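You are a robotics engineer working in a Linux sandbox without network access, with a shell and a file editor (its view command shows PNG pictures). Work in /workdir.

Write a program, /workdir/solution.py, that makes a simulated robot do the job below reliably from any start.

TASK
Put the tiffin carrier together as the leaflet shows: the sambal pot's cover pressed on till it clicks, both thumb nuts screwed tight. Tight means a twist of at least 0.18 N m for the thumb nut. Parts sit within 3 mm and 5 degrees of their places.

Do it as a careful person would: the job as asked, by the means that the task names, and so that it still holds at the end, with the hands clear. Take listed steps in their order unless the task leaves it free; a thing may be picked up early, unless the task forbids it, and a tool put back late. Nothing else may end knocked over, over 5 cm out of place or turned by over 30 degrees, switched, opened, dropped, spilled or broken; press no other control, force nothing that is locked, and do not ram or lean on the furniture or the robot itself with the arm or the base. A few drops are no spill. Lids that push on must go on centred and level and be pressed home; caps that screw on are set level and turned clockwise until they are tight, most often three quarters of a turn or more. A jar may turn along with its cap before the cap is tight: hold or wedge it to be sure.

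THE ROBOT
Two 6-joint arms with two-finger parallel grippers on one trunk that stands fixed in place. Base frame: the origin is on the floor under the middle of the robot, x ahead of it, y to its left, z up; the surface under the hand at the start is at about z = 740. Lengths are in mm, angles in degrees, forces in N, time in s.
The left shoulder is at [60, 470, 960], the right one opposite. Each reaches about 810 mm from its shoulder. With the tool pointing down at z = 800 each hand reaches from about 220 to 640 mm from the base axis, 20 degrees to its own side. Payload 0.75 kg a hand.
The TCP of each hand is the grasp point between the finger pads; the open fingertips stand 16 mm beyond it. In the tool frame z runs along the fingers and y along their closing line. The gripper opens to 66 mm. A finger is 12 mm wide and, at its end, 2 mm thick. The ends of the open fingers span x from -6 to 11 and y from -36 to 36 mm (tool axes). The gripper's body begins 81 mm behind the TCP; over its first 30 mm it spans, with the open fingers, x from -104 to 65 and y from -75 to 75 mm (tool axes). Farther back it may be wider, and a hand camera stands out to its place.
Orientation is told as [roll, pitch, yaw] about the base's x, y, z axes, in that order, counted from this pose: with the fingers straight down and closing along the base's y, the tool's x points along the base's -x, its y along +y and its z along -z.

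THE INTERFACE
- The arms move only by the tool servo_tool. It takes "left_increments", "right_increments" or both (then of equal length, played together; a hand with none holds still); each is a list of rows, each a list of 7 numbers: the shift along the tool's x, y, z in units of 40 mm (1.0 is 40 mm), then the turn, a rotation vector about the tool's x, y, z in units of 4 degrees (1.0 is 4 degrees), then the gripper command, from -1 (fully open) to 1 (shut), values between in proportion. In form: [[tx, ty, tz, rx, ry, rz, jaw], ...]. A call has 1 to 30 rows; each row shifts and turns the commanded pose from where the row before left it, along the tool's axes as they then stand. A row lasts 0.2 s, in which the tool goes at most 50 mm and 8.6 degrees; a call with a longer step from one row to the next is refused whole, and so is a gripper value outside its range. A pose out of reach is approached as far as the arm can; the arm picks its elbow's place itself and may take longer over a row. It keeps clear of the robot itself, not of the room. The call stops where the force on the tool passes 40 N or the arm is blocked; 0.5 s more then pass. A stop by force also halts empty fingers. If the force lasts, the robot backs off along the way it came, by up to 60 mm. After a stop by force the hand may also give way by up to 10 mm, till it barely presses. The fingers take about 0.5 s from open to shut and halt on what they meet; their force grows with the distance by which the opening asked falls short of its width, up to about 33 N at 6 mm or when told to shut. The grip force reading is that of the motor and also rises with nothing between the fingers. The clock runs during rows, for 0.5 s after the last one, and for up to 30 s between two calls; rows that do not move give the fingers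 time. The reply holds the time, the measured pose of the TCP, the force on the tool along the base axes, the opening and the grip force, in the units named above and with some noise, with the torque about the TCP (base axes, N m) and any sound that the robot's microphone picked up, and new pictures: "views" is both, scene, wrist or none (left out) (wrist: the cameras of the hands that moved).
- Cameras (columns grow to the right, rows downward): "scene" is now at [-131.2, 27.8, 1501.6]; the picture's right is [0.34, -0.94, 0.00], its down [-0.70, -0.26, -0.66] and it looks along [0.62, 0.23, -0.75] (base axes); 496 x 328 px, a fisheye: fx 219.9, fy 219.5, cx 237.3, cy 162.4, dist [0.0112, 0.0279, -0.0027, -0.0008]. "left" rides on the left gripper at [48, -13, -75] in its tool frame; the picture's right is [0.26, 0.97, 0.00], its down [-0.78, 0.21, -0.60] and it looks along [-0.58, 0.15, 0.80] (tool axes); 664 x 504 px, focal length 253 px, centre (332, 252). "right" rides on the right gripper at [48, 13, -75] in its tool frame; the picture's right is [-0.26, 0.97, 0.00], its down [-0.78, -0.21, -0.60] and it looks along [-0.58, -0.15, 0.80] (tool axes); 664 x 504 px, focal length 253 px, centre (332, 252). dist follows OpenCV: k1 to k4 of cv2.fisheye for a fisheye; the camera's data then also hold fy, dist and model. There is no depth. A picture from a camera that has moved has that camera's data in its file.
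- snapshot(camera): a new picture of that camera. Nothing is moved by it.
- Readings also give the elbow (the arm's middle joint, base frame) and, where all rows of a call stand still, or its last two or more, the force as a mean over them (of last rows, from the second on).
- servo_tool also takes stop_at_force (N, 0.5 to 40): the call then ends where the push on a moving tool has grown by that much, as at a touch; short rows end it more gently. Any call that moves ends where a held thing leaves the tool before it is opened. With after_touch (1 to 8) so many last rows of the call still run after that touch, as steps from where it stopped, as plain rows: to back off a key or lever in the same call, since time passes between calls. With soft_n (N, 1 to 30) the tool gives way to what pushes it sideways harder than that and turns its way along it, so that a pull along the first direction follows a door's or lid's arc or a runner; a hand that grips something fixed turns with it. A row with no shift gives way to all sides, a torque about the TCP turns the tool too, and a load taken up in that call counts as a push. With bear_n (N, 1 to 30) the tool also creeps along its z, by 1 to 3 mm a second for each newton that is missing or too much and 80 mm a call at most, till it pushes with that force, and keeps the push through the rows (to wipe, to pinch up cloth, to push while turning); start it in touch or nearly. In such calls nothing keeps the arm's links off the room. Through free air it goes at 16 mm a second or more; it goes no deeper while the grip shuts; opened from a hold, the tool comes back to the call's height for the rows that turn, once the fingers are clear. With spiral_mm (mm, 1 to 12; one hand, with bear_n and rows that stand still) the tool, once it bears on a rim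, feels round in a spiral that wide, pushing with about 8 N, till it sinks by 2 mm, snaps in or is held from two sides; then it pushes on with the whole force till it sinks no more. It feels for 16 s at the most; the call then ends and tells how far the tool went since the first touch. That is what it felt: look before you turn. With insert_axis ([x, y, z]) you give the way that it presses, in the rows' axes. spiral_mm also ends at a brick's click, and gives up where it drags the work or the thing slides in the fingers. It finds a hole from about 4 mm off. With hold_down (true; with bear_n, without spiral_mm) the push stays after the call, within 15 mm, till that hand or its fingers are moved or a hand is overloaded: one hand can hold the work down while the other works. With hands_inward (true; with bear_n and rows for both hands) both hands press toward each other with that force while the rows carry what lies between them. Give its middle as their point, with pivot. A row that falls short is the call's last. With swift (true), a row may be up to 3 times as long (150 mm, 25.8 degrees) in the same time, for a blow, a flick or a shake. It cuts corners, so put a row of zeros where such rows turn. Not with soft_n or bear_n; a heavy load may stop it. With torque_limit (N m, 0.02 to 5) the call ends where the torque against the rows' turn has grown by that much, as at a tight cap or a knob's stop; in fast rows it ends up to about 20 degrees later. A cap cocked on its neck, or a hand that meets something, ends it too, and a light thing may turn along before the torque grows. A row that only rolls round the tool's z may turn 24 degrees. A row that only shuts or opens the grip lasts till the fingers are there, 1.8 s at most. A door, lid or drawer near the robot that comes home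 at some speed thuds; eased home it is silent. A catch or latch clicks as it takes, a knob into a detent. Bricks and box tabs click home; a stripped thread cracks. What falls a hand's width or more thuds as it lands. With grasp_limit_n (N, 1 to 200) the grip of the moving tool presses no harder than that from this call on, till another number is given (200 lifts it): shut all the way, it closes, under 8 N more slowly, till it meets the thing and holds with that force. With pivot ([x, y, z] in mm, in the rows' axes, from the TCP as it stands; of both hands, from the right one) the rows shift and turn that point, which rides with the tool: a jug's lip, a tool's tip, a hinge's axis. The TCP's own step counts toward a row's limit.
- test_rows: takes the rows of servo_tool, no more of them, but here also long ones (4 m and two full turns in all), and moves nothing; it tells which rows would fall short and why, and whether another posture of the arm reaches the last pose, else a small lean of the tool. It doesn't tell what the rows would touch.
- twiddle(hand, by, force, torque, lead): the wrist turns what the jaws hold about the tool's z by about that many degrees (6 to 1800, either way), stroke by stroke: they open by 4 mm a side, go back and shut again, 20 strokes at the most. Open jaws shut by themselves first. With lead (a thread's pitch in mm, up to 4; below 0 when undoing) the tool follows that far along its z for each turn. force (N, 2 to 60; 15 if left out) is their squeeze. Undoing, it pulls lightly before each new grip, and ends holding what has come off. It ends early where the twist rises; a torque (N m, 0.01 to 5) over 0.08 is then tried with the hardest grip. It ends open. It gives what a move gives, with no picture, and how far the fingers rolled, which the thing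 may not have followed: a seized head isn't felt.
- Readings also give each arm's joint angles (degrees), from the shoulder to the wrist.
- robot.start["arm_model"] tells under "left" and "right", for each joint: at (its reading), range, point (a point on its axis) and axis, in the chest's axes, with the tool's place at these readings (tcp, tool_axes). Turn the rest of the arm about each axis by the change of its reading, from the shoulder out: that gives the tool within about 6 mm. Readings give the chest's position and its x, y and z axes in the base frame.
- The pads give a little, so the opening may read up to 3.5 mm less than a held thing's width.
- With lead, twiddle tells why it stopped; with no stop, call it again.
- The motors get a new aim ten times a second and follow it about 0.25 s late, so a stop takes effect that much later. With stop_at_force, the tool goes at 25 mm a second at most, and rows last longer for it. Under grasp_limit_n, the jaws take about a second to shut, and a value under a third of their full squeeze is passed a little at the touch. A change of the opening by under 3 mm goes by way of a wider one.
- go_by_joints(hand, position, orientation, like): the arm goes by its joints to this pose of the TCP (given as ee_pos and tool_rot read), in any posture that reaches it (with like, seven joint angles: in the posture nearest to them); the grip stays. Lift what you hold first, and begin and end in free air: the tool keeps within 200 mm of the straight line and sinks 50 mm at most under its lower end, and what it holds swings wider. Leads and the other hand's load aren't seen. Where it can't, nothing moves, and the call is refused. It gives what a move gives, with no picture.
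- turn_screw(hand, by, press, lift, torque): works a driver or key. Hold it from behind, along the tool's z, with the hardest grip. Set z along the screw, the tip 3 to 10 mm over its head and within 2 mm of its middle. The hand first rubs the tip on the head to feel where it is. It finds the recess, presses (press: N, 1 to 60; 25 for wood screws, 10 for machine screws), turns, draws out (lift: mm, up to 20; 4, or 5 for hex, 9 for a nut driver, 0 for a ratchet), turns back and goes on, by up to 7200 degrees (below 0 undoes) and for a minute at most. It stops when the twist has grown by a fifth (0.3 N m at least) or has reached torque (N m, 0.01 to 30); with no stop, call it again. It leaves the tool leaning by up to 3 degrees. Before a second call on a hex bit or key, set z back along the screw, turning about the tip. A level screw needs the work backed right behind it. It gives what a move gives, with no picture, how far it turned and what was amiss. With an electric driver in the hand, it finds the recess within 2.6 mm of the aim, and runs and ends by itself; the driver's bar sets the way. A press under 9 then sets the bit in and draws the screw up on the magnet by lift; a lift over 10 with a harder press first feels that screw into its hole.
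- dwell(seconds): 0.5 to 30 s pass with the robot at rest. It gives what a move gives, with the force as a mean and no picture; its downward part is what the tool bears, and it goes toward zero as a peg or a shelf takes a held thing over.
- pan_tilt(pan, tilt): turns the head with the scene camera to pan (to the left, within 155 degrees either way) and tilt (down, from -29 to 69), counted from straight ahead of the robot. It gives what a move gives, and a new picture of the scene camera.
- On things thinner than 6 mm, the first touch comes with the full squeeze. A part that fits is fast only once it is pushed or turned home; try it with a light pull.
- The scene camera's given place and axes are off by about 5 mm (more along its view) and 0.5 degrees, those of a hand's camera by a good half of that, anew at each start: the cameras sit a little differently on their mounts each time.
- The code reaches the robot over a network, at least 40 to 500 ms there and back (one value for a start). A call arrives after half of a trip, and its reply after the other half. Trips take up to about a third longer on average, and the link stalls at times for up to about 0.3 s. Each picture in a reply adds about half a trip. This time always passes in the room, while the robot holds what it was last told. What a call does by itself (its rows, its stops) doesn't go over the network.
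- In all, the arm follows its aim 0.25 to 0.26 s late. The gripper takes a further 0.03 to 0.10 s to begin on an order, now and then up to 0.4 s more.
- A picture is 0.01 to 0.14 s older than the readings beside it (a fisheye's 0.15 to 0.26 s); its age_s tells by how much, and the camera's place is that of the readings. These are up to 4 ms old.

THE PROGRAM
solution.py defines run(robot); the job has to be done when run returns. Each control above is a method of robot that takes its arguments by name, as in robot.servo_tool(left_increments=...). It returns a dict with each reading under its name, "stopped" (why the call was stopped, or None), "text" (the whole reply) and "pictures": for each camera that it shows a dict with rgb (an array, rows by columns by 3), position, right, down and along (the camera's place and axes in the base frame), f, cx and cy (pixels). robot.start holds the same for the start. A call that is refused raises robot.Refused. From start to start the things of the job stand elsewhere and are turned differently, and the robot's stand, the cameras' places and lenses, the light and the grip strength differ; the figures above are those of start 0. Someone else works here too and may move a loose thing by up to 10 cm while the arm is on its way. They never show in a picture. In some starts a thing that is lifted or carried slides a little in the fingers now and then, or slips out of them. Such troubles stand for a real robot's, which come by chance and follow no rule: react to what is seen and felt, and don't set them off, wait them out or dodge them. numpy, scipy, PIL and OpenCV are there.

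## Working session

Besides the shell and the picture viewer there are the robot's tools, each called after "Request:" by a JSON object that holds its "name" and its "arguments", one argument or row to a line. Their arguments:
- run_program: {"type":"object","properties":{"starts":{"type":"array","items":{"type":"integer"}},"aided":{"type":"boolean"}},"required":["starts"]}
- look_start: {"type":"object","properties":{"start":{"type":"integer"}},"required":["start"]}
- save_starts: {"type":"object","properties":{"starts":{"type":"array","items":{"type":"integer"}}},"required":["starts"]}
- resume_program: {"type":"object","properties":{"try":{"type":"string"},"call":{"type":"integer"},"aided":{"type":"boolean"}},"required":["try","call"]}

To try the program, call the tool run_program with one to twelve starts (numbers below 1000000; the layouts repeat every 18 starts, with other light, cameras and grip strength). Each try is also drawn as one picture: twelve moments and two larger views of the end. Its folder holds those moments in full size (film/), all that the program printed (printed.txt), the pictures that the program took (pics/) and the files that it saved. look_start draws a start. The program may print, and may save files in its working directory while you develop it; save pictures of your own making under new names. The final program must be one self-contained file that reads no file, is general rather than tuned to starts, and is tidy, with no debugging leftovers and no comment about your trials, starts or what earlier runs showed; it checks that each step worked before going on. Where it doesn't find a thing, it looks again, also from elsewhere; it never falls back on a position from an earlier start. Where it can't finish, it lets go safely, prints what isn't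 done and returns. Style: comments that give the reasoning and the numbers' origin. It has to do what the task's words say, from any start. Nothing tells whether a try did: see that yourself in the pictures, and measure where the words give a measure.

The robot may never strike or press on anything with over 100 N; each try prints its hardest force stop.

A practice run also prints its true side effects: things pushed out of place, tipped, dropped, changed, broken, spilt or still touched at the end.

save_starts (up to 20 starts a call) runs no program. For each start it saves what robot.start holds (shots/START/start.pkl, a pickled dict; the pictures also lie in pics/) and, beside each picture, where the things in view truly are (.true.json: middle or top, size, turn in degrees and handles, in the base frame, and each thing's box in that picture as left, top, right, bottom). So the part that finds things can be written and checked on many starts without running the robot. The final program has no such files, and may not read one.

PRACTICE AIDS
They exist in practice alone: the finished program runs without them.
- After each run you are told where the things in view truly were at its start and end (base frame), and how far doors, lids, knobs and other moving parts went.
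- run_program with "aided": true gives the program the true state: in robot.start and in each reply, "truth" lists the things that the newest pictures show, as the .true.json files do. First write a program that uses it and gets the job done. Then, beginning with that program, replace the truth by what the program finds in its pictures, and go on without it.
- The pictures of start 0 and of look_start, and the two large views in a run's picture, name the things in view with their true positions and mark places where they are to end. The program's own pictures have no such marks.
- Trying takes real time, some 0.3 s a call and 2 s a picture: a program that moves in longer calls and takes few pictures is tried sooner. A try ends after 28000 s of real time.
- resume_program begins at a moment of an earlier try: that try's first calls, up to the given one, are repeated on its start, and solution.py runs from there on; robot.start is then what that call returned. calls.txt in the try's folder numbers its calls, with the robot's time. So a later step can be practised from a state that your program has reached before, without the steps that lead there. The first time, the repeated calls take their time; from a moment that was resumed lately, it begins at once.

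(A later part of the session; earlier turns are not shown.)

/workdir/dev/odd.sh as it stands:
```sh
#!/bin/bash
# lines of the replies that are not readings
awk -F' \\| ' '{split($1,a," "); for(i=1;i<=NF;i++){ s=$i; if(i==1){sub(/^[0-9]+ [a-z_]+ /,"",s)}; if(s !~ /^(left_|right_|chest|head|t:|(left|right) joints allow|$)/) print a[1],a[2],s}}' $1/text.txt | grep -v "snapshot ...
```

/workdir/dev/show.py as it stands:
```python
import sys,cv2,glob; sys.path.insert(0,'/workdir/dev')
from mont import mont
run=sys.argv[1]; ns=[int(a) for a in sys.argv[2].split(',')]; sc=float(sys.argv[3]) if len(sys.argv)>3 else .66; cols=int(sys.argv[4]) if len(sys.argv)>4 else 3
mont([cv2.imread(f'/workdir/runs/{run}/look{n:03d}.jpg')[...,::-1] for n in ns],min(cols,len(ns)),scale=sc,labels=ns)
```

```bash
cd /workdir; grep -v "^   view\|^left_\|^right_\|^chest\|^head" runs/015_start2/log.txt | cut -c1-230; dev/odd.sh runs/015_start2; python3 dev/show.py 015_start2 1,3,4,5,6 0.6 3
```

```text
   look 0 right sambal pot cover match 0.72 share 1.00 [-0.24 -0.46  0.5  -0.06  0.8   0.06] sd 4.4
pick sambal pot cover right miss [ 0.21 -0.11  0.05 -0.22  0.03  0.09] [ 59.  42. -30.   1.  79.  84.]
   width 48.9 19.8
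pulled true [329.0, -8.0, 939.0] yaw -146.0 tilt 0 | est [329.6  -8.4 939.1] yaw -25.0 tilt 1.4 true [329.0, -8.0, 925.0] yaw -84.0 tilt 0 | est [329.8  -7.9 856.1] yaw -24.8 tilt 0.7
pulled true [329.0, -7.0, 940.0] yaw -146.0 tilt 0 | est [330.2  -7.9 940.1] yaw -24.9 tilt 1.2 true [329.0, -7.0, 926.0] yaw -84.0 tilt 0 | est [329.8  -7.9 856.1] yaw -24.8 tilt 0.7
   look 3 left sambal pot cover match 0.83 share 0.78 [-3.97 -0.63  5.81  2.58  0.35 -0.73] sd 5.1
   look 4 left sambal pot cover match 0.79 share 0.81 [ 5.04 -0.41 -5.9   7.54  6.25  0.23] sd 4.2
   look 5 left sambal pot cover match 0.90 share 0.88 [-4.26  0.46 -0.11  5.18 -6.02 -0.39] sd 4.1
   look 6 left sambal pot cover match 0.00 share 1.00  sd 4.0
   look 6 left sambal pot cover match 0.00 share 1.00  sd 4.0
SAVED under call 389
```

View /tmp/m.png

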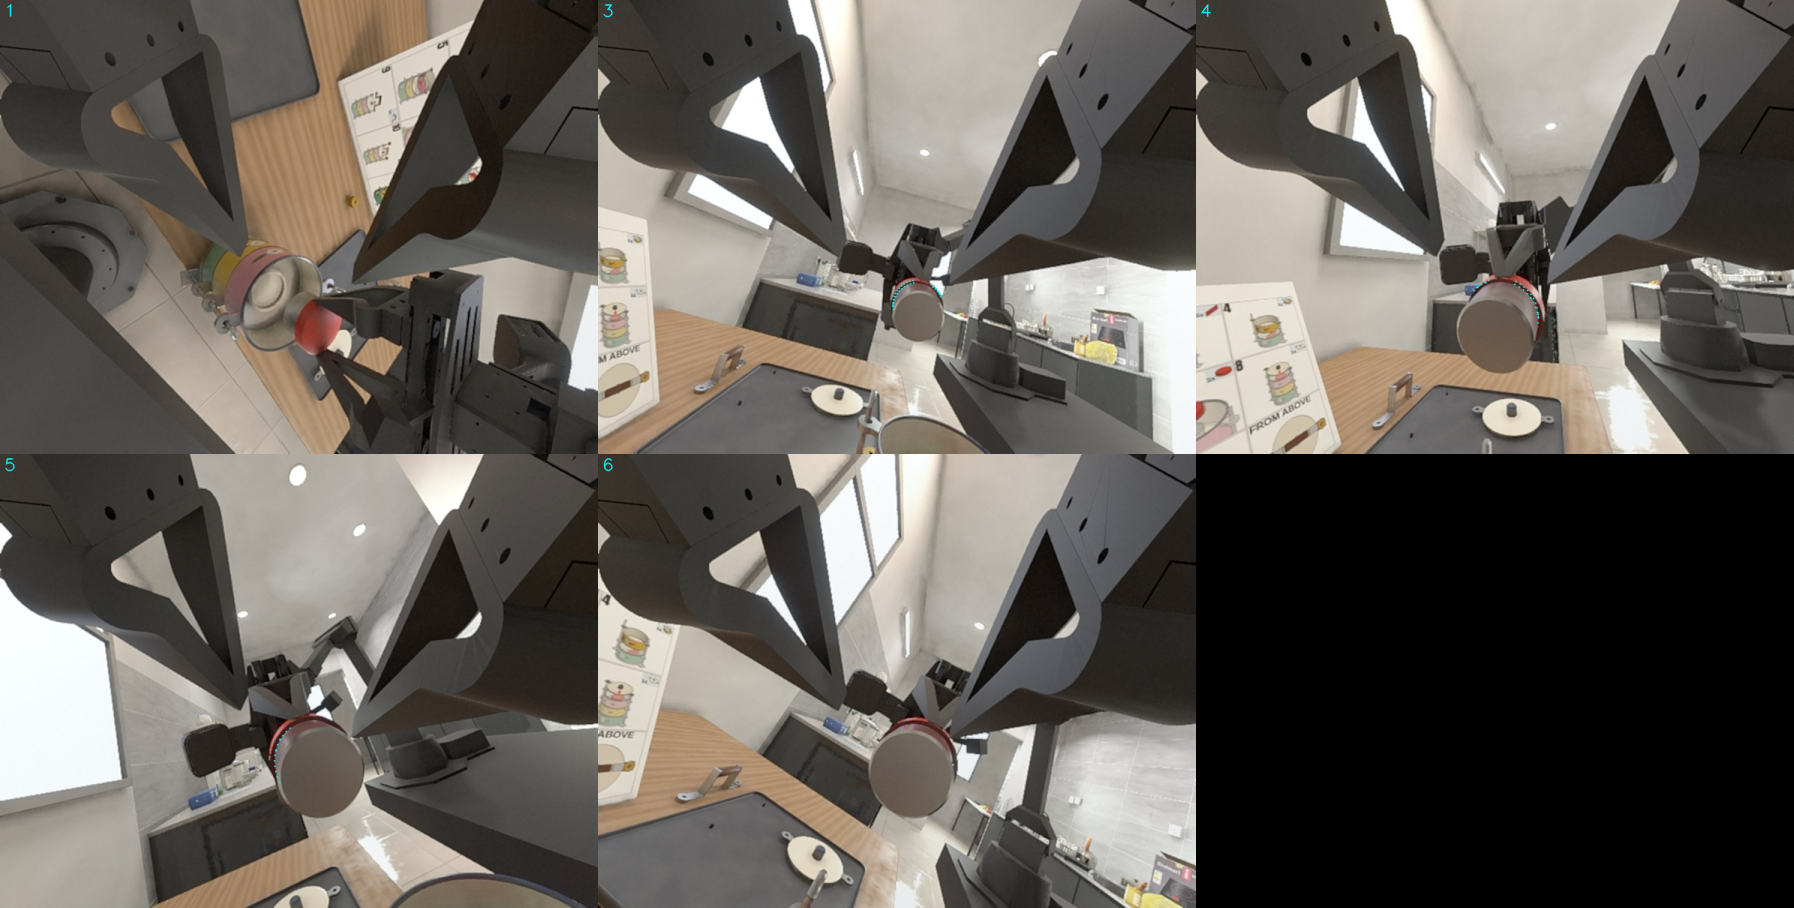

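```bash
cd /workdir; ls; wc -l src/*.py dev/*; cat src/10_space.py src/20_arm.py
```

```text
dev
pics
runs
shots
solution.py
src
start0
tl.py
    127 src/10_space.py
    172 src/20_arm.py
    286 src/30_things.py
    301 src/40_vision.py
    260 src/50_room.py
    237 src/70_handling.py
    165 src/80_job.py
      0 dev/__pycache__
     85 dev/aid.py
     34 dev/base.py
      6 dev/build.py
     34 dev/cal.py
     49 dev/dry.py
     42 dev/fit.py
    115 dev/geo.py
     55 dev/h.py
     53 dev/kin.py
     34 dev/mods.py
     21 dev/mont.py
      3 dev/odd.sh
     26 dev/probe1.py
     13 dev/probe2.py
     27 dev/probe3.py
     43 dev/probe4.py
     20 dev/probe5.py
     18 dev/probe6.py
      4 dev/show.py
     26 dev/zoom.py
   2256 total
import functools
import itertools

import cv2
import numpy as np
from scipy.linalg import block_diag, cho_factor, cho_solve
from scipy.spatial import cKDTree
from scipy.spatial.transform import Rotation

# ----------------------------------------------------------------------------
# Poses: 4 x 4 matrices, mm.  A twist is a shift (mm) and a rotation vector (rad).
# ----------------------------------------------------------------------------


class Trouble(Exception):
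    """A step did not work out; the text says what was seen or felt."""


def pose(turn=np.eye(3), place=(0, 0, 0)):
    T = np.eye(4)
    T[:3, :3], T[:3, 3] = turn, place
    return T


def shift(x=0, y=0, z=0):
    return pose(place=(x, y, z))


def about(axis, degrees):
    """A turn about axis 0, 1 or 2 (x, y or z)."""
    c, s = np.cos(np.radians(degrees)), np.sin(np.radians(degrees))
    i, j = (axis + 1) % 3, (axis + 2) % 3
    T = np.eye(4)
    T[i, i], T[i, j], T[j, i], T[j, j] = c, -s, s, c
    return T


def inverse(T):
    return pose(T[:3, :3].T, -T[:3, :3].T @ T[:3, 3])


def apply(T, points):
    return np.asarray(points, float) @ T[:3, :3].T + T[:3, 3]


def from_twist(twist):
    return pose(cv2.Rodrigues(np.array(twist[3:], float))[0], twist[:3])


def to_twist(T):
    return np.r_[T[:3, 3], Rotation.from_matrix(T[:3, :3]).as_rotvec()]


def adjoint(T):
    """Carries a small twist from T's own axes to those that T is given in."""
    R, (x, y, z) = T[:3, :3], T[:3, 3]
    A = np.zeros((6, 6))
    A[:3, :3] = A[3:, 3:] = R
    A[:3, 3:] = np.array([[0, -z, y], [z, 0, -x], [-y, x, 0]]) @ R
    return A


def spread(mm, degrees):
    """The standard deviations of a twist; each part is one number or three."""
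    return np.r_[np.ones(3) * mm, np.ones(3) * np.radians(degrees)]


def heading(T):
    return np.degrees(np.arctan2(T[1, 0] - T[0, 1], T[0, 0] + T[1, 1]))


def tilt(T):
    """The angle between T's z and the vertical, up or down."""
    return np.degrees(np.arccos(min(abs(T[2, 2]), 1)))


def level(T):
    return shift(*T[:3, 3]) @ about(2, heading(T))


def unit(v):
    return v / (np.linalg.norm(v, axis=-1, keepdims=True) + 1e-12)


# ----------------------------------------------------------------------------
# The arms' kinematics.  Link lengths and ranges are those of robot.start's
# arm model; joints turn about z, y, y, x, y, x of the link before them.
# ----------------------------------------------------------------------------

AXES = (2, 1, 1, 0, 1, 0)
UPPER_ARM, FOREARM, HAND = np.array([59.55, 0, 300]), 300.0, 199.74
LINKS = [shift(), shift(*UPPER_ARM), shift(FOREARM), shift(), shift(), shift(HAND) @ about(1, 90)]
# The wrist stays bent one way, off its singular straight posture, and the
# elbow stays 14 degrees short of straight, so that corrections have room.
JOINT_RANGE = np.array([[-130, 130], [-70, 68], [-65, 80], [-110, 110], [12, 120], [-170, 170]])
DOWN = about(1, 180)  # the tool at roll, pitch, yaw = 0


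def joint_frames(shoulder, q):
    """The frame of each joint, and last that of the TCP."""
    frames, T = [], shift(*shoulder)
    for axis, angle, link in zip(AXES, q, LINKS):
        frames.append(T @ about(axis, angle))
        T = frames[-1] @ link
    return frames + [T]


def joints_for(shoulder, T):
    """The joint angles that give the TCP this pose, elbow up; None if too far."""
    x, y, z = T[:3, 3] - HAND * T[:3, 2] - shoulder
    upper, far = np.linalg.norm(UPPER_ARM), np.linalg.norm([x, y, z])
    if not 50 < far < upper + FOREARM:
        return None
    crook = np.arctan2(UPPER_ARM[0], UPPER_ARM[2])
    rise = np.arcsin(z / far) + np.arccos((upper ** 2 + far ** 2 - FOREARM ** 2) / (2 * upper * far))
    elbow = np.arccos((upper ** 2 + FOREARM ** 2 - far ** 2) / (2 * upper * FOREARM))
    q = np.degrees([np.arctan2(y, x), np.pi / 2 - rise - crook, np.pi / 2 + crook - elbow])
    M = (about(2, q[0]) @ about(1, q[1] + q[2])).T[:3, :3] @ T[:3, :3] @ about(1, -90)[:3, :3]
    wrist = np.arctan2(M[1, 0], -M[2, 0]), np.arccos(np.clip(M[0, 0], -1, 1)), np.arctan2(M[0, 1], M[0, 2])
    return np.r_[q, np.degrees(wrist)]


def jacobian(shoulder, q):
    """The twist, in base axes about the base's origin, for a degree of each joint."""
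    frames = np.array(joint_frames(shoulder, q)[:6])
    axes = frames[range(6), :3, AXES]
    return np.radians(np.c_[np.cross(frames[:, :3, 3], axes), axes].T)


# ----------------------------------------------------------------------------
# Moving an arm
# ----------------------------------------------------------------------------

OPEN = 66.0
# A moving joint trails its command by this many degrees (its friction over its
# stiffness), and gravity pulls the shoulder and elbow down by the second set.
# Both were measured by driving each joint to and fro.
DEAD_BAND = np.array([0.23, 0.7, 0.38, 0.12, 0.1, 0.36])
SAG = np.array([0, -0.9, -0.55, 0, 0, 0])
STIFFNESS = np.radians([43, 265, 227, 10.4, 37, 10.4])   # N m for a degree, from the force readings against the lag


class Arm:
    """One arm.  All poses and joint angles are true ones: readings plus `offset`."""

    def __init__(self, robot, side):
        self.robot, self.side = robot, side
        self.sign = 1 if side == "left" else -1
        self.shoulder = np.array([60.0, 470.0 * self.sign, 960.0])
        self.offset = np.zeros(6)      # true minus read joint angles, found by Adjustment
        self.sag = SAG.copy()          # command minus reading in the middle of the dead band
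        self.opening = OPEN            # as commanded
        self.held = self.grip = None   # the thing in the hand and its pose in tool axes
        self.other, self.heard = None, ""
        self.take_reading(robot.start)
        self.command = self.reading.copy()
        picture = robot.start["pictures"][side]
        self.focal, self.size = picture["f"], np.array(np.shape(picture["rgb"])[1::-1])
        self.middle = np.array([picture["cx"], picture["cy"]]) - 0.5  # as a pixel's index
        self.told_mount = inverse(self.tcp_at(self.reading)) @ camera_pose(picture)
        self.mount = self.told_mount.copy()

    def take_reading(self, reply):
        turn = Rotation.from_euler("xyz", reply[self.side + "_tool_rot"], degrees=True).as_matrix()
        self.reading = joints_for(self.shoulder, pose(turn, reply[self.side + "_ee_pos"]) @ DOWN)
        self.width = reply[self.side + "_grip_width"]
        self.reply = reply

    @property
    def q(self):
        return self.reading + self.offset

    @property
    def tcp(self):
        return self.tcp_at(self.q)

    def tcp_at(self, q):
        return joint_frames(self.shoulder, q)[-1]

    def reach(self, T, spare=0):
        """The joint angles for this pose if they lie `spare` degrees within range."""
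        q = joints_for(self.shoulder, T)
        if q is not None and np.all(np.abs(q - self.offset - JOINT_RANGE.mean(1)) < np.ptp(JOINT_RANGE, axis=1) / 2 - spare):
            return q
        return None

    def anchor(self):
        """Rows are steps from the robot's own aim.  Only this call tells where that aim is."""
        self.command = self.reading + self.sag
        T = self.tcp_at(self.command)
        angles = Rotation.from_matrix((T @ DOWN)[:3, :3]).as_euler("xyz", degrees=True)
        self.take_reading(self.robot.go_by_joints(hand=self.side, position=T[:3, 3].tolist(), orientation=angles.tolist()))

    def play(self, commands, rest=0, **options):
        """Sends joint commands as rows, one each, and `rest` rows that stand still."""
        jaw = 1 - 2 * self.opening / OPEN
        steps = []
        for a, b in zip([self.command, *commands], commands):
            twist = to_twist(inverse(self.tcp_at(a)) @ self.tcp_at(b))
            count = int(max(np.linalg.norm(twist[:3]) / 45, np.degrees(np.linalg.norm(twist[3:])) / 8)) + 1
            poses = [self.tcp_at(c) for c in np.linspace(a, b, count + 1)]
            steps += [to_twist(inverse(u) @ v) / spread(40, 4) for u, v in zip(poses, poses[1:])]
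        rows = [[*map(float, step), jaw] for step in steps + [np.zeros(6)] * rest]
        for first in range(0, len(rows), 30):
            self.take_reading(self.robot.servo_tool(**{self.side + "_increments": rows[first:first + 30]}, **options))
            self.other.take_reading(self.reply)
            self.heard += self.reply["text"]
            if self.reply["stopped"]:
                self.forget_command()
                raise Trouble(f"the {self.side} arm was stopped: {self.reply['stopped']}")
        if len(commands):
            self.command = commands[-1]

    def forget_command(self):
        """After the robot has set its own aim, that aim is about where the arm is."""
        self.command = self.reading + self.sag

    def follow(self, way, pace=30, touching=False):
        """Goes through these joint angles, at most `pace` mm and a fifth as many degrees a row.

        A joint that is to turn is led by its dead band, so that it starts at once and
        ends on the spot; one that is to stay is put in the band's middle, where the
        noise of its aim does not stir it.  In free air the lag that is left shows the sag."""
        commands = []
        for a, b in zip([self.q, *way], way):
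            sense = np.sign(b - a) * (np.abs(b - a) > 0.02)
            probes = [self.tcp_at(a + (b - a) * t) for t in np.linspace(0, 1, 7)]
            size = np.max([np.linalg.norm(to_twist(inverse(u) @ v).reshape(2, 3), axis=1)
                           for u, v in zip(probes, probes[1:])], axis=0) * 6
            count = int(max(size[0], 5 * np.degrees(size[1])) / pace) + 1
            commands += [a + (b - a) * (k + 1) / count - self.offset + self.sag + DEAD_BAND * sense for k in range(count)]
        self.play(commands, rest=1)
        if not touching:
            lag = self.command - self.reading - self.sag - DEAD_BAND * sense
            self.sag = self.sag + 0.5 * np.abs(sense) * np.clip(lag, -1, 1)

    def go(self, way):
        """Goes through these joint angles and stops at each, so that no corner is cut."""
        for q in way:
            if np.abs(q - self.q).max() > 0.3:
                self.follow([q])

    def miss(self, goal, point=(0, 0, 0)):
        """How far a point of the tool is from its place at the goal, and the turn left."""
        now = self.tcp
        return np.r_[apply(goal, point) - apply(now, point), to_twist(goal @ inverse(now))[3:]]

    def line(self, start, goal, step=15):
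        """Joint angles along the straight way between two poses; None if out of reach."""
        twist = to_twist(inverse(start) @ goal)
        count = int(np.linalg.norm(twist[:3]) / step) + 1
        way = [joints_for(self.shoulder, start @ from_twist(twist * (k + 1) / count)) for k in range(count)]
        return None if any(q is None for q in way) else np.array(way)

    def steer(self, goal, point=(0, 0, 0), pace=15, touching=False):
        """One straight move to the goal.

        The three big joints stick and cannot be turned by a hair.  Where that would
        be needed they stay, and the wrist, which follows better, brings `point`
        (tool axes) to its place sideways and sets the heading."""
        way = self.line(self.tcp, goal)
        if way is None:
            raise Trouble(f"a place is out of the {self.side} arm's reach")
        turn = way[-1] - self.q
        change = np.where((np.abs(turn) < [0.1, 0.2, 0.25, 0, 0, 0]), -turn, 0)
        J = (adjoint(shift(*-apply(goal, point))) @ jacobian(self.shoulder, way[-1]))[[0, 1, 5]] * [[1], [1], [100]]
        change[3:] = -np.linalg.solve(J[:, 3:].T @ J[:, 3:] + 0.02 * np.eye(3), J[:, 3:].T @ J @ change)
        self.follow(list(way + change * (np.arange(len(way))[:, None] + 1) / len(way)), pace, touching)

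    def settle(self, goal, point=(0, 0, 0), within=0.5, height=2.0, touching=False):
        """Steers till the point is `within` so many mm sideways and `height` in height.
        A move scatters by about 0.8 mm sideways and 2.5 mm in height, so this takes a few."""
        for _ in range(10):
            miss = self.miss(goal, point)
            if max(np.hypot(*miss[:2]), 60 * abs(miss[5]), 25 * np.hypot(*miss[3:5])) < within and abs(miss[2]) < height:
                return
            self.steer(goal, point, touching=touching)

    def drop_of(self, mm, point):
        """The turn of the shoulder alone that lowers a point of the tool by so many mm."""
        reach = np.hypot(*(apply(self.tcp, point) - self.shoulder)[:2])
        return np.array([0, np.degrees(mm / reach), 0, 0, 0, 0])

    def push(self, newtons, point):
        """Presses straight down with a point of the tool that is in touch.  Each joint is
        sent ahead by what it yields under that load, so nothing is pushed sideways."""
        levers = np.degrees(adjoint(shift(*-apply(self.tcp, point))) @ jacobian(self.shoulder, self.q))[2] / 1000
        lead = -newtons * levers / STIFFNESS
        lead += np.clip(lead, -DEAD_BAND, DEAD_BAND)
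        self.play(list(np.linspace(self.command, self.reading + self.sag + lead, 5)[1:]), rest=2)

    def set_opening(self, opening):
        self.opening = float(np.clip(opening, 0, OPEN))
        self.play([], rest=3)


def camera_pose(picture):
    u, _, v = np.linalg.svd(np.transpose([picture["right"], picture["down"], picture["along"]]))
    return pose(u @ v, picture["position"])wc: dev/__pycache__: Is a directory
```

```bash
cd /workdir; cat src/30_things.py
```

```text
# ----------------------------------------------------------------------------
# The things.  Each has its own axes: the origin in the middle of its foot, z up,
# x along its lugs or its length.  The sizes were measured in pictures taken
# from several sides with calibrated cameras.
#
# An outline is a list of edges; an edge is rows of: a point, the direction along
# the edge, the direction outward, and its shade (+1: lighter outside, -1: darker
# outside, 0: either).  Outlines depend on `eye`, the camera's place in those axes.
# ----------------------------------------------------------------------------

TABLE, TRAY_FLOOR = 740.0, 744.0
ROD_X, ROD_TOP = 69.0, 168.8


def circle(radius, z, count, shade=0, x=0, arc=(0, 360)):
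    angle = np.radians(arc[0] + (arc[1] - arc[0]) * (np.arange(count) + 0.5) / count)
    c, s, zero = np.cos(angle), np.sin(angle), np.zeros(count)
    return np.array([x + radius * c, radius * s, zero + z, -s, c, zero, c, s, zero, zero + shade]).T


def facing(edge, eye):
    return np.sum((eye - edge[:, :3]) * edge[:, 6:9], axis=1) > 0


def near_half(edge, eye):
    return edge[facing(edge, eye)]


def band(radius, z_near, z_far, count, eye, shade=0):
    """The outline of a short upright band: at one height in front, at another behind."""
    edge = circle(radius, z_far, count, shade)
    edge[facing(edge, eye), 2] = z_near
    return edge


def stroke(a, b, count, outward=(0, 0, 1), shade=0):
    a, b = np.array(a, float), np.array(b, float)
    points = a + (b - a) * (np.arange(count)[:, None] + 0.5) / count
    return np.c_[points, np.tile([*unit(b - a), *outward, shade], (count, 1))]


def flanks(a, b, radius, count, eye, shade=0):
    """The two lines that bound a cylinder from a to b, as seen from the eye."""
    a, b = np.array(a, float), np.array(b, float)
    along = unit(b - a)
    toward = eye - a - along * ((eye - a) @ along)
    lean = min(radius / np.linalg.norm(toward), 0.99)
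    across = np.sqrt(1 - lean ** 2) * np.cross(along, unit(toward))
    return np.vstack([stroke(a + radius * out, b + radius * out, count, out, shade)
                      for out in (lean * unit(toward) + across, lean * unit(toward) - across)])


def both_ends(edges):
    """These edges and their twins, half a turn about z."""
    return [np.vstack([edge, edge * [-1, -1, 1, -1, -1, 1, -1, -1, 1, 1]]) for edge in edges]


def both_sides(edge):
    return np.vstack([edge, edge * [1, -1, 1, 1, -1, 1, 1, -1, 1, 1]])


def lug_eyes(z):
    return both_ends([circle(9.55, z, 16, 0, ROD_X, (-125, 125)), circle(3.97, z, 12, 0, ROD_X),
                      both_sides(stroke((56, 6.9, z), (61, 6.9, z), 2))])


def tier_outline(eye):
    """The dark blue band round the rim, the foot and flanks of the wall, the two eyes."""
    return [band(52.3, 51, 48.7, 60, eye, -1), band(55, 48.8, 51, 60, eye), near_half(circle(54.5, 5.8, 40), eye),
            flanks((0, 0, 10), (0, 0, 42), 54.5, 6, eye), *lug_eyes(47.4)]


def lid_outline(eye):
    return [circle(55.1, 9.1, 70, -1), near_half(circle(10.05, 9.4, 20, 1), eye),
            flanks((0, 0, 10), (0, 0, 23), 10.05, 4, eye, 1), *lug_eyes(10.5)]


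def frame_outline(eye):
    lug = [both_sides(stroke((56, 10.6, 3.4), (79, 10.6, 3.4), 6, (0, 1, 0))),
           stroke((79.9, -9, 3.4), (79.9, 9, 3.4), 6, (1, 0, 0))]
    # The rods mirror what is round them; their threaded ends show better.
    rods = [edge for x in (ROD_X, -ROD_X) for edge in (
        flanks((x, 0, 8), (x, 0, 152), 2.87, 20, eye), flanks((x, 0, 155), (x, 0, 167), 2.95, 8, eye),
        circle(2, 168.8, 10, 0, x), near_half(circle(2.95, 154.5, 8, 0, x), eye))]
    return [circle(51.85, 9.3, 50), circle(55, 9.3, 50), *both_ends(lug), *rods]


def handle_outline(eye):
    end = [circle(9.55, 5, 20, 0, ROD_X, (-125, 125)), circle(3.47, 5, 12, 1, ROD_X),
           both_sides(stroke((38, 7.9, 2.1), (60, 7.9, 2.1), 5, (0, 1, 0))),
           stroke((33.2, -7, 49.5), (33.2, 7, 49.5), 4, (1, 0, 0)), stroke((30.3, -7, 49.5), (30.3, 7, 49.5), 4, (-1, 0, 0)),
           both_sides(stroke((33.2, 7.7, 8), (33.2, 7.7, 46), 5, (0, 1, 0)))]
    return [flanks((-26, 0, 42), (26, 0, 42), 8.8, 14, eye), *both_ends(end)]


def pot_outline(eye):
    return [circle(20.24, 30, 36, 1), circle(22.1, 30, 36, -1), near_half(circle(21.9, 1.3, 24), eye),
            flanks((0, 0, 4), (0, 0, 26), 21.9, 4, eye)]


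def cover_outline(eye):
    return [circle(25.1, 10.6, 48), near_half(circle(25, 0, 48), eye), flanks((0, 0, 1), (0, 0, 10), 25, 2, eye)]


def nut_outline(eye):
    return [circle(12.6, 15.8, 32), circle(3.07, 15.8, 12, 1), near_half(circle(12.55, 3.8, 24), eye),
            flanks((0, 0, 5), (0, 0, 14), 12.55, 4, eye)]


def divider_outline(eye):
    """The plate's outline; its thickness shows on the side that is turned away."""
    front = 1.55 * np.sign(eye[1])
    ends = [stroke((x, y, 4), (x, y, 33), 8, (x / 50.15, 0, 0)) for x in (50.15, -50.15)
            for y in [-front if eye[0] / x > 1 else front]]
    return [stroke((-47, -front, 37), (47, -front, 37), 20, (0, -front, 0)),
            stroke((-47, front, 37), (47, front, 37), 20, (0, front, 0)),
            stroke((-47, front, 0.4), (47, front, 0.4), 16, (0, 0, -1)), *ends]


def tray_outline(rim):
    def outline(eye):
        edges = np.vstack(both_ends([stroke((150, -135, rim), (150, 135, rim), 30, (1, 0, 0), 1),
                                     stroke((-125, 160, rim), (125, 160, rim), 30, (0, 1, 0), 1)]))
        edges[facing(edges, eye), 2] = 0
        return [edges]
    return outline


def leaflet_outline(eye):
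    """The printed face, which leans back from its lower edge, the y axis."""
    return [stroke((0, -205, 0), (0, 205, 0), 40, (-1, 0, 0), -1),
            both_sides(stroke((2, 210, 5), (60, 210, 165), 14, (0, 1, 0), -1))]


def twice(*boxes):
    return [*boxes, *[(-x1, -x0, -y1, -y0, z0, z1) for x0, x1, y0, y1, z0, z1 in boxes]]


class Kind:
    """A shape.  Its body is rings (x, inner and outer radius, z from, z to), upright
    on the x axis, and boxes (x, y and z, each from and to)."""

    def __init__(self, outline, rings=(), boxes=(), is_round=False):
        self.outline, self.is_round = outline, is_round
        self.rings, self.boxes = np.reshape(rings, (-1, 5)), np.reshape(boxes, (-1, 6))
        # Points on the body for keeping the hands off it, closer together than a finger is wide.
        points = []
        for x, inner, outer, low, high in self.rings:
            for z in np.linspace(high, low, int((high - low) / 9) + 2):
                points.append(circle(outer, z, int(outer) + 3, x=x)[:, :3])
            points += [circle(r, high, int(r) + 1, x=x)[:, :3] for r in np.arange(inner, outer - 2, 12)]
        for box in self.boxes:
            points.append(list(itertools.product(*[np.linspace(a, b, int((b - a) / 8) + 2) for a, b in box.reshape(3, 2)])))
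        self.points = np.vstack(points)
        self.radius, self.height = np.hypot(*self.points[:, :2].T).max(), self.points[:, 2].max()

    def edges(self, eye):
        return np.vstack(self.outline(eye))

    def hides(self, points, eye, grow):
        """Which points the body, grown by so many mm, hides from the eye."""
        ray = eye - points + 1e-9
        low, high = self.boxes[:, None, ::2] - grow, self.boxes[:, None, 1::2] + grow
        a, b = (low - points) / ray, (high - points) / ray
        hidden = (np.minimum(a, b).max(2).clip(0) < np.maximum(a, b).min(2).clip(None, 1)).any(0)
        x, inner, outer, low, high = self.rings.T[:, :, None]
        a, b = (low - grow - points[:, 2]) / ray[:, 2], (high + grow - points[:, 2]) / ray[:, 2]
        enter, leave = np.minimum(a, b).clip(0), np.maximum(a, b).clip(None, 1)
        # Between those heights the ray's distance from the axis must pass through the ring's width.
        dx, dy = points[:, 0] - x, points[:, 1]
        closest = np.clip(-(dx * ray[:, 0] + dy * ray[:, 1]) / (ray[:, 0] ** 2 + ray[:, 1] ** 2), enter, leave)
        first, least, last = (np.hypot(dx + t * ray[:, 0], dy + t * ray[:, 1]) for t in (enter, closest, leave))
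        return hidden | ((enter < leave) & (least < outer + grow) & (np.maximum(first, last) > inner - grow)).any(0)


def lugs(low, high):
    return [(x, 4, 9.5, low, high) for x in (ROD_X, -ROD_X)], twice((55, 61, -6.9, 6.9, low, high))


def tier(rings=(), boxes=()):
    eyes, necks = lugs(43.5, 47.4)
    return Kind(tier_outline, [(0, 52.3, 54.5, 4, 51), (0, 0, 51.5, 0, 4), *eyes, *rings], [*necks, *boxes])


def tray(rim):
    return Kind(tray_outline(rim), boxes=twice((145, 150, -160, 160, 0, rim), (-150, 150, 155, 160, 0, rim)))


FRAME = Kind(frame_outline, [(0, 51.85, 55, 0, 9.3), (0, 0, 52, 0, 3.6), (ROD_X, 0, 2.9, 3, 168), (-ROD_X, 0, 2.9, 3, 168)],
             twice((55, 79.9, -10.6, 10.6, 0, 3.4)))
SLOTTED_TIER = tier(boxes=twice((-5.3, 5.3, 43, 52, 4, 35)))
PLAIN_TIER = tier()
SEATED_TIER = tier(rings=[(0, 22.56, 26.2, 4, 12.1)])
LID = Kind(lid_outline, [(0, 0, 55, 0, 9.1), (0, 0, 10, 9, 25), *lugs(7, 10.5)[0]], lugs(7, 10.5)[1])
HANDLE = Kind(handle_outline, [(x, 3.5, 9.3, 0, 5) for x in (ROD_X, -ROD_X)],
              [(-30, 30, -6.2, 6.2, 35.8, 48.2), *twice((30.3, 33.2, -7.7, 7.7, 0, 49.5), (33, 60, -7.9, 7.9, 0, 2.1))])
POT = Kind(pot_outline, [(0, 20.2, 22, 1.3, 30), (0, 0, 20, 0, 2)], is_round=True)
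COVER = Kind(cover_outline, [(0, 0, 25, 0, 10.6)], is_round=True)
NUT = Kind(nut_outline, [(0, 3, 12.55, 3.8, 15.8), (0, 3, 6, 0, 4)], is_round=True)
DIVIDER = Kind(divider_outline, boxes=[(-50.15, 50.15, -1.55, 1.55, 0.4, 37)])
TIER_TRAY, LID_TRAY = tray(14), tray(11)
LEAFLET = Kind(leaflet_outline, boxes=[(z * 0.364, z * 0.364 + 1, -210, 210, z, z + 1) for z in range(1, 266, 12)])


class Thing:
    def __init__(self, name, kind):
        self.name, self.kind = name, kind
        self.stay = None       # where it is now; None while it is not found
        self.holder = None     # the arm that holds it
        self.seat = None       # its pose in the frame's axes, once it is fitted

    @property
    def pose(self):
        return self.holder.tcp @ self.holder.grip if self.holder else self.stay.pose


class Stay:
    """A spell in which a thing stands still: its pose, and what is known of it without
    pictures.  That is `guess`, in the axes of the stay `base` if it rides on another thing,
    and `doubt`, given as standard deviations or as a covariance in its own axes."""

    def __init__(self, guess, doubt, base=None):
        self.guess, self.base = guess.copy(), base
        self.doubt = doubt if doubt.ndim == 2 else np.diag(doubt ** 2)
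        self.pose = self.expected.copy()

    @property
    def expected(self):
        return self.base.pose @ self.guess if self.base else self.guess


# ----------------------------------------------------------------------------
# The hand's body, in tool axes: blocks that taper from one rectangle (z, x from,
# x to, y from, y to) to another.  The task gives its span; the finer shape is
# from pictures of one hand taken by the other.
# ----------------------------------------------------------------------------

FINGER = [(16, -2, 10, 0, 2.5), (-35, -20, 24, 0, 24), (-48, -26, 33, 0, 27), (-76, -24, 30, 0, 27)]


class Body:
    """Convex blocks, each as its corners and its six outward planes."""

    def __init__(self, blocks):
        self.corners = np.array([[(x, y, z) for z, x0, x1, y0, y1 in block for x in (x0, x1) for y in (y0, y1)]
                                 for block in blocks], float)
        a, b, c = (self.corners[:, k] for k in ([0, 4, 0, 2, 0, 1], [1, 5, 1, 3, 2, 3], [2, 6, 4, 6, 4, 5]))
        normals = unit(np.cross(b - a, c - a))
        self.normals = normals * np.sign(np.sum(normals * (a - self.corners.mean(1, keepdims=True)), 2, keepdims=True))
        self.offsets = np.sum(self.normals * a, 2, keepdims=True)

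    @property
    def points(self):
        """A grid of points through each block."""
        z, x, y = (np.c_[np.linspace(1, 0, n), np.linspace(0, 1, n)] for n in (4, 4, 6))
        return np.einsum("ai,bj,ck,nijkd->nabcd", z, x, y, self.corners.reshape(-1, 2, 2, 2, 3)).reshape(-1, 3)

    def distance(self, points):
        """From each block to each point; a little too small off the corners."""
        return (self.normals @ points.T - self.offsets).max(1)

    def hides(self, points, eye, grow):
        here = self.normals @ points.T - self.offsets - grow
        rate = self.normals @ (eye - points).T + 1e-9
        enter = np.where(rate < 0, -here / rate, 0).max(1).clip(0)
        leave = np.where(rate > 0, -here / rate, 1).min(1).clip(None, 1)
        return (enter < leave).any(0)


def block(x0, x1, y0, y1, z0, z1):
    return (z0, x0, x1, y0, y1), (z1, x0, x1, y0, y1)


def fingers(opening):
    return [[(z, x0, x1, side * (y0 + opening / 2), side * (y1 + opening / 2)) for z, x0, x1, y0, y1 in pair]
            for side in (1, -1) for pair in zip(FINGER, FINGER[1:])]


def hand_body(sign, opening):
    return Body(fingers(opening) + [
        block(-20, 26, -75, 75, -75, -103),                          # the fingers' rail
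        block(-105, 34, -24, 24, -85, -140),                         # the motor and its bracket
        block(28, 64, -13 * sign - 12, -13 * sign + 12, -70, -95),   # the camera
        block(-42, 42, -42, 42, -130, -240)])                        # the wrist
```

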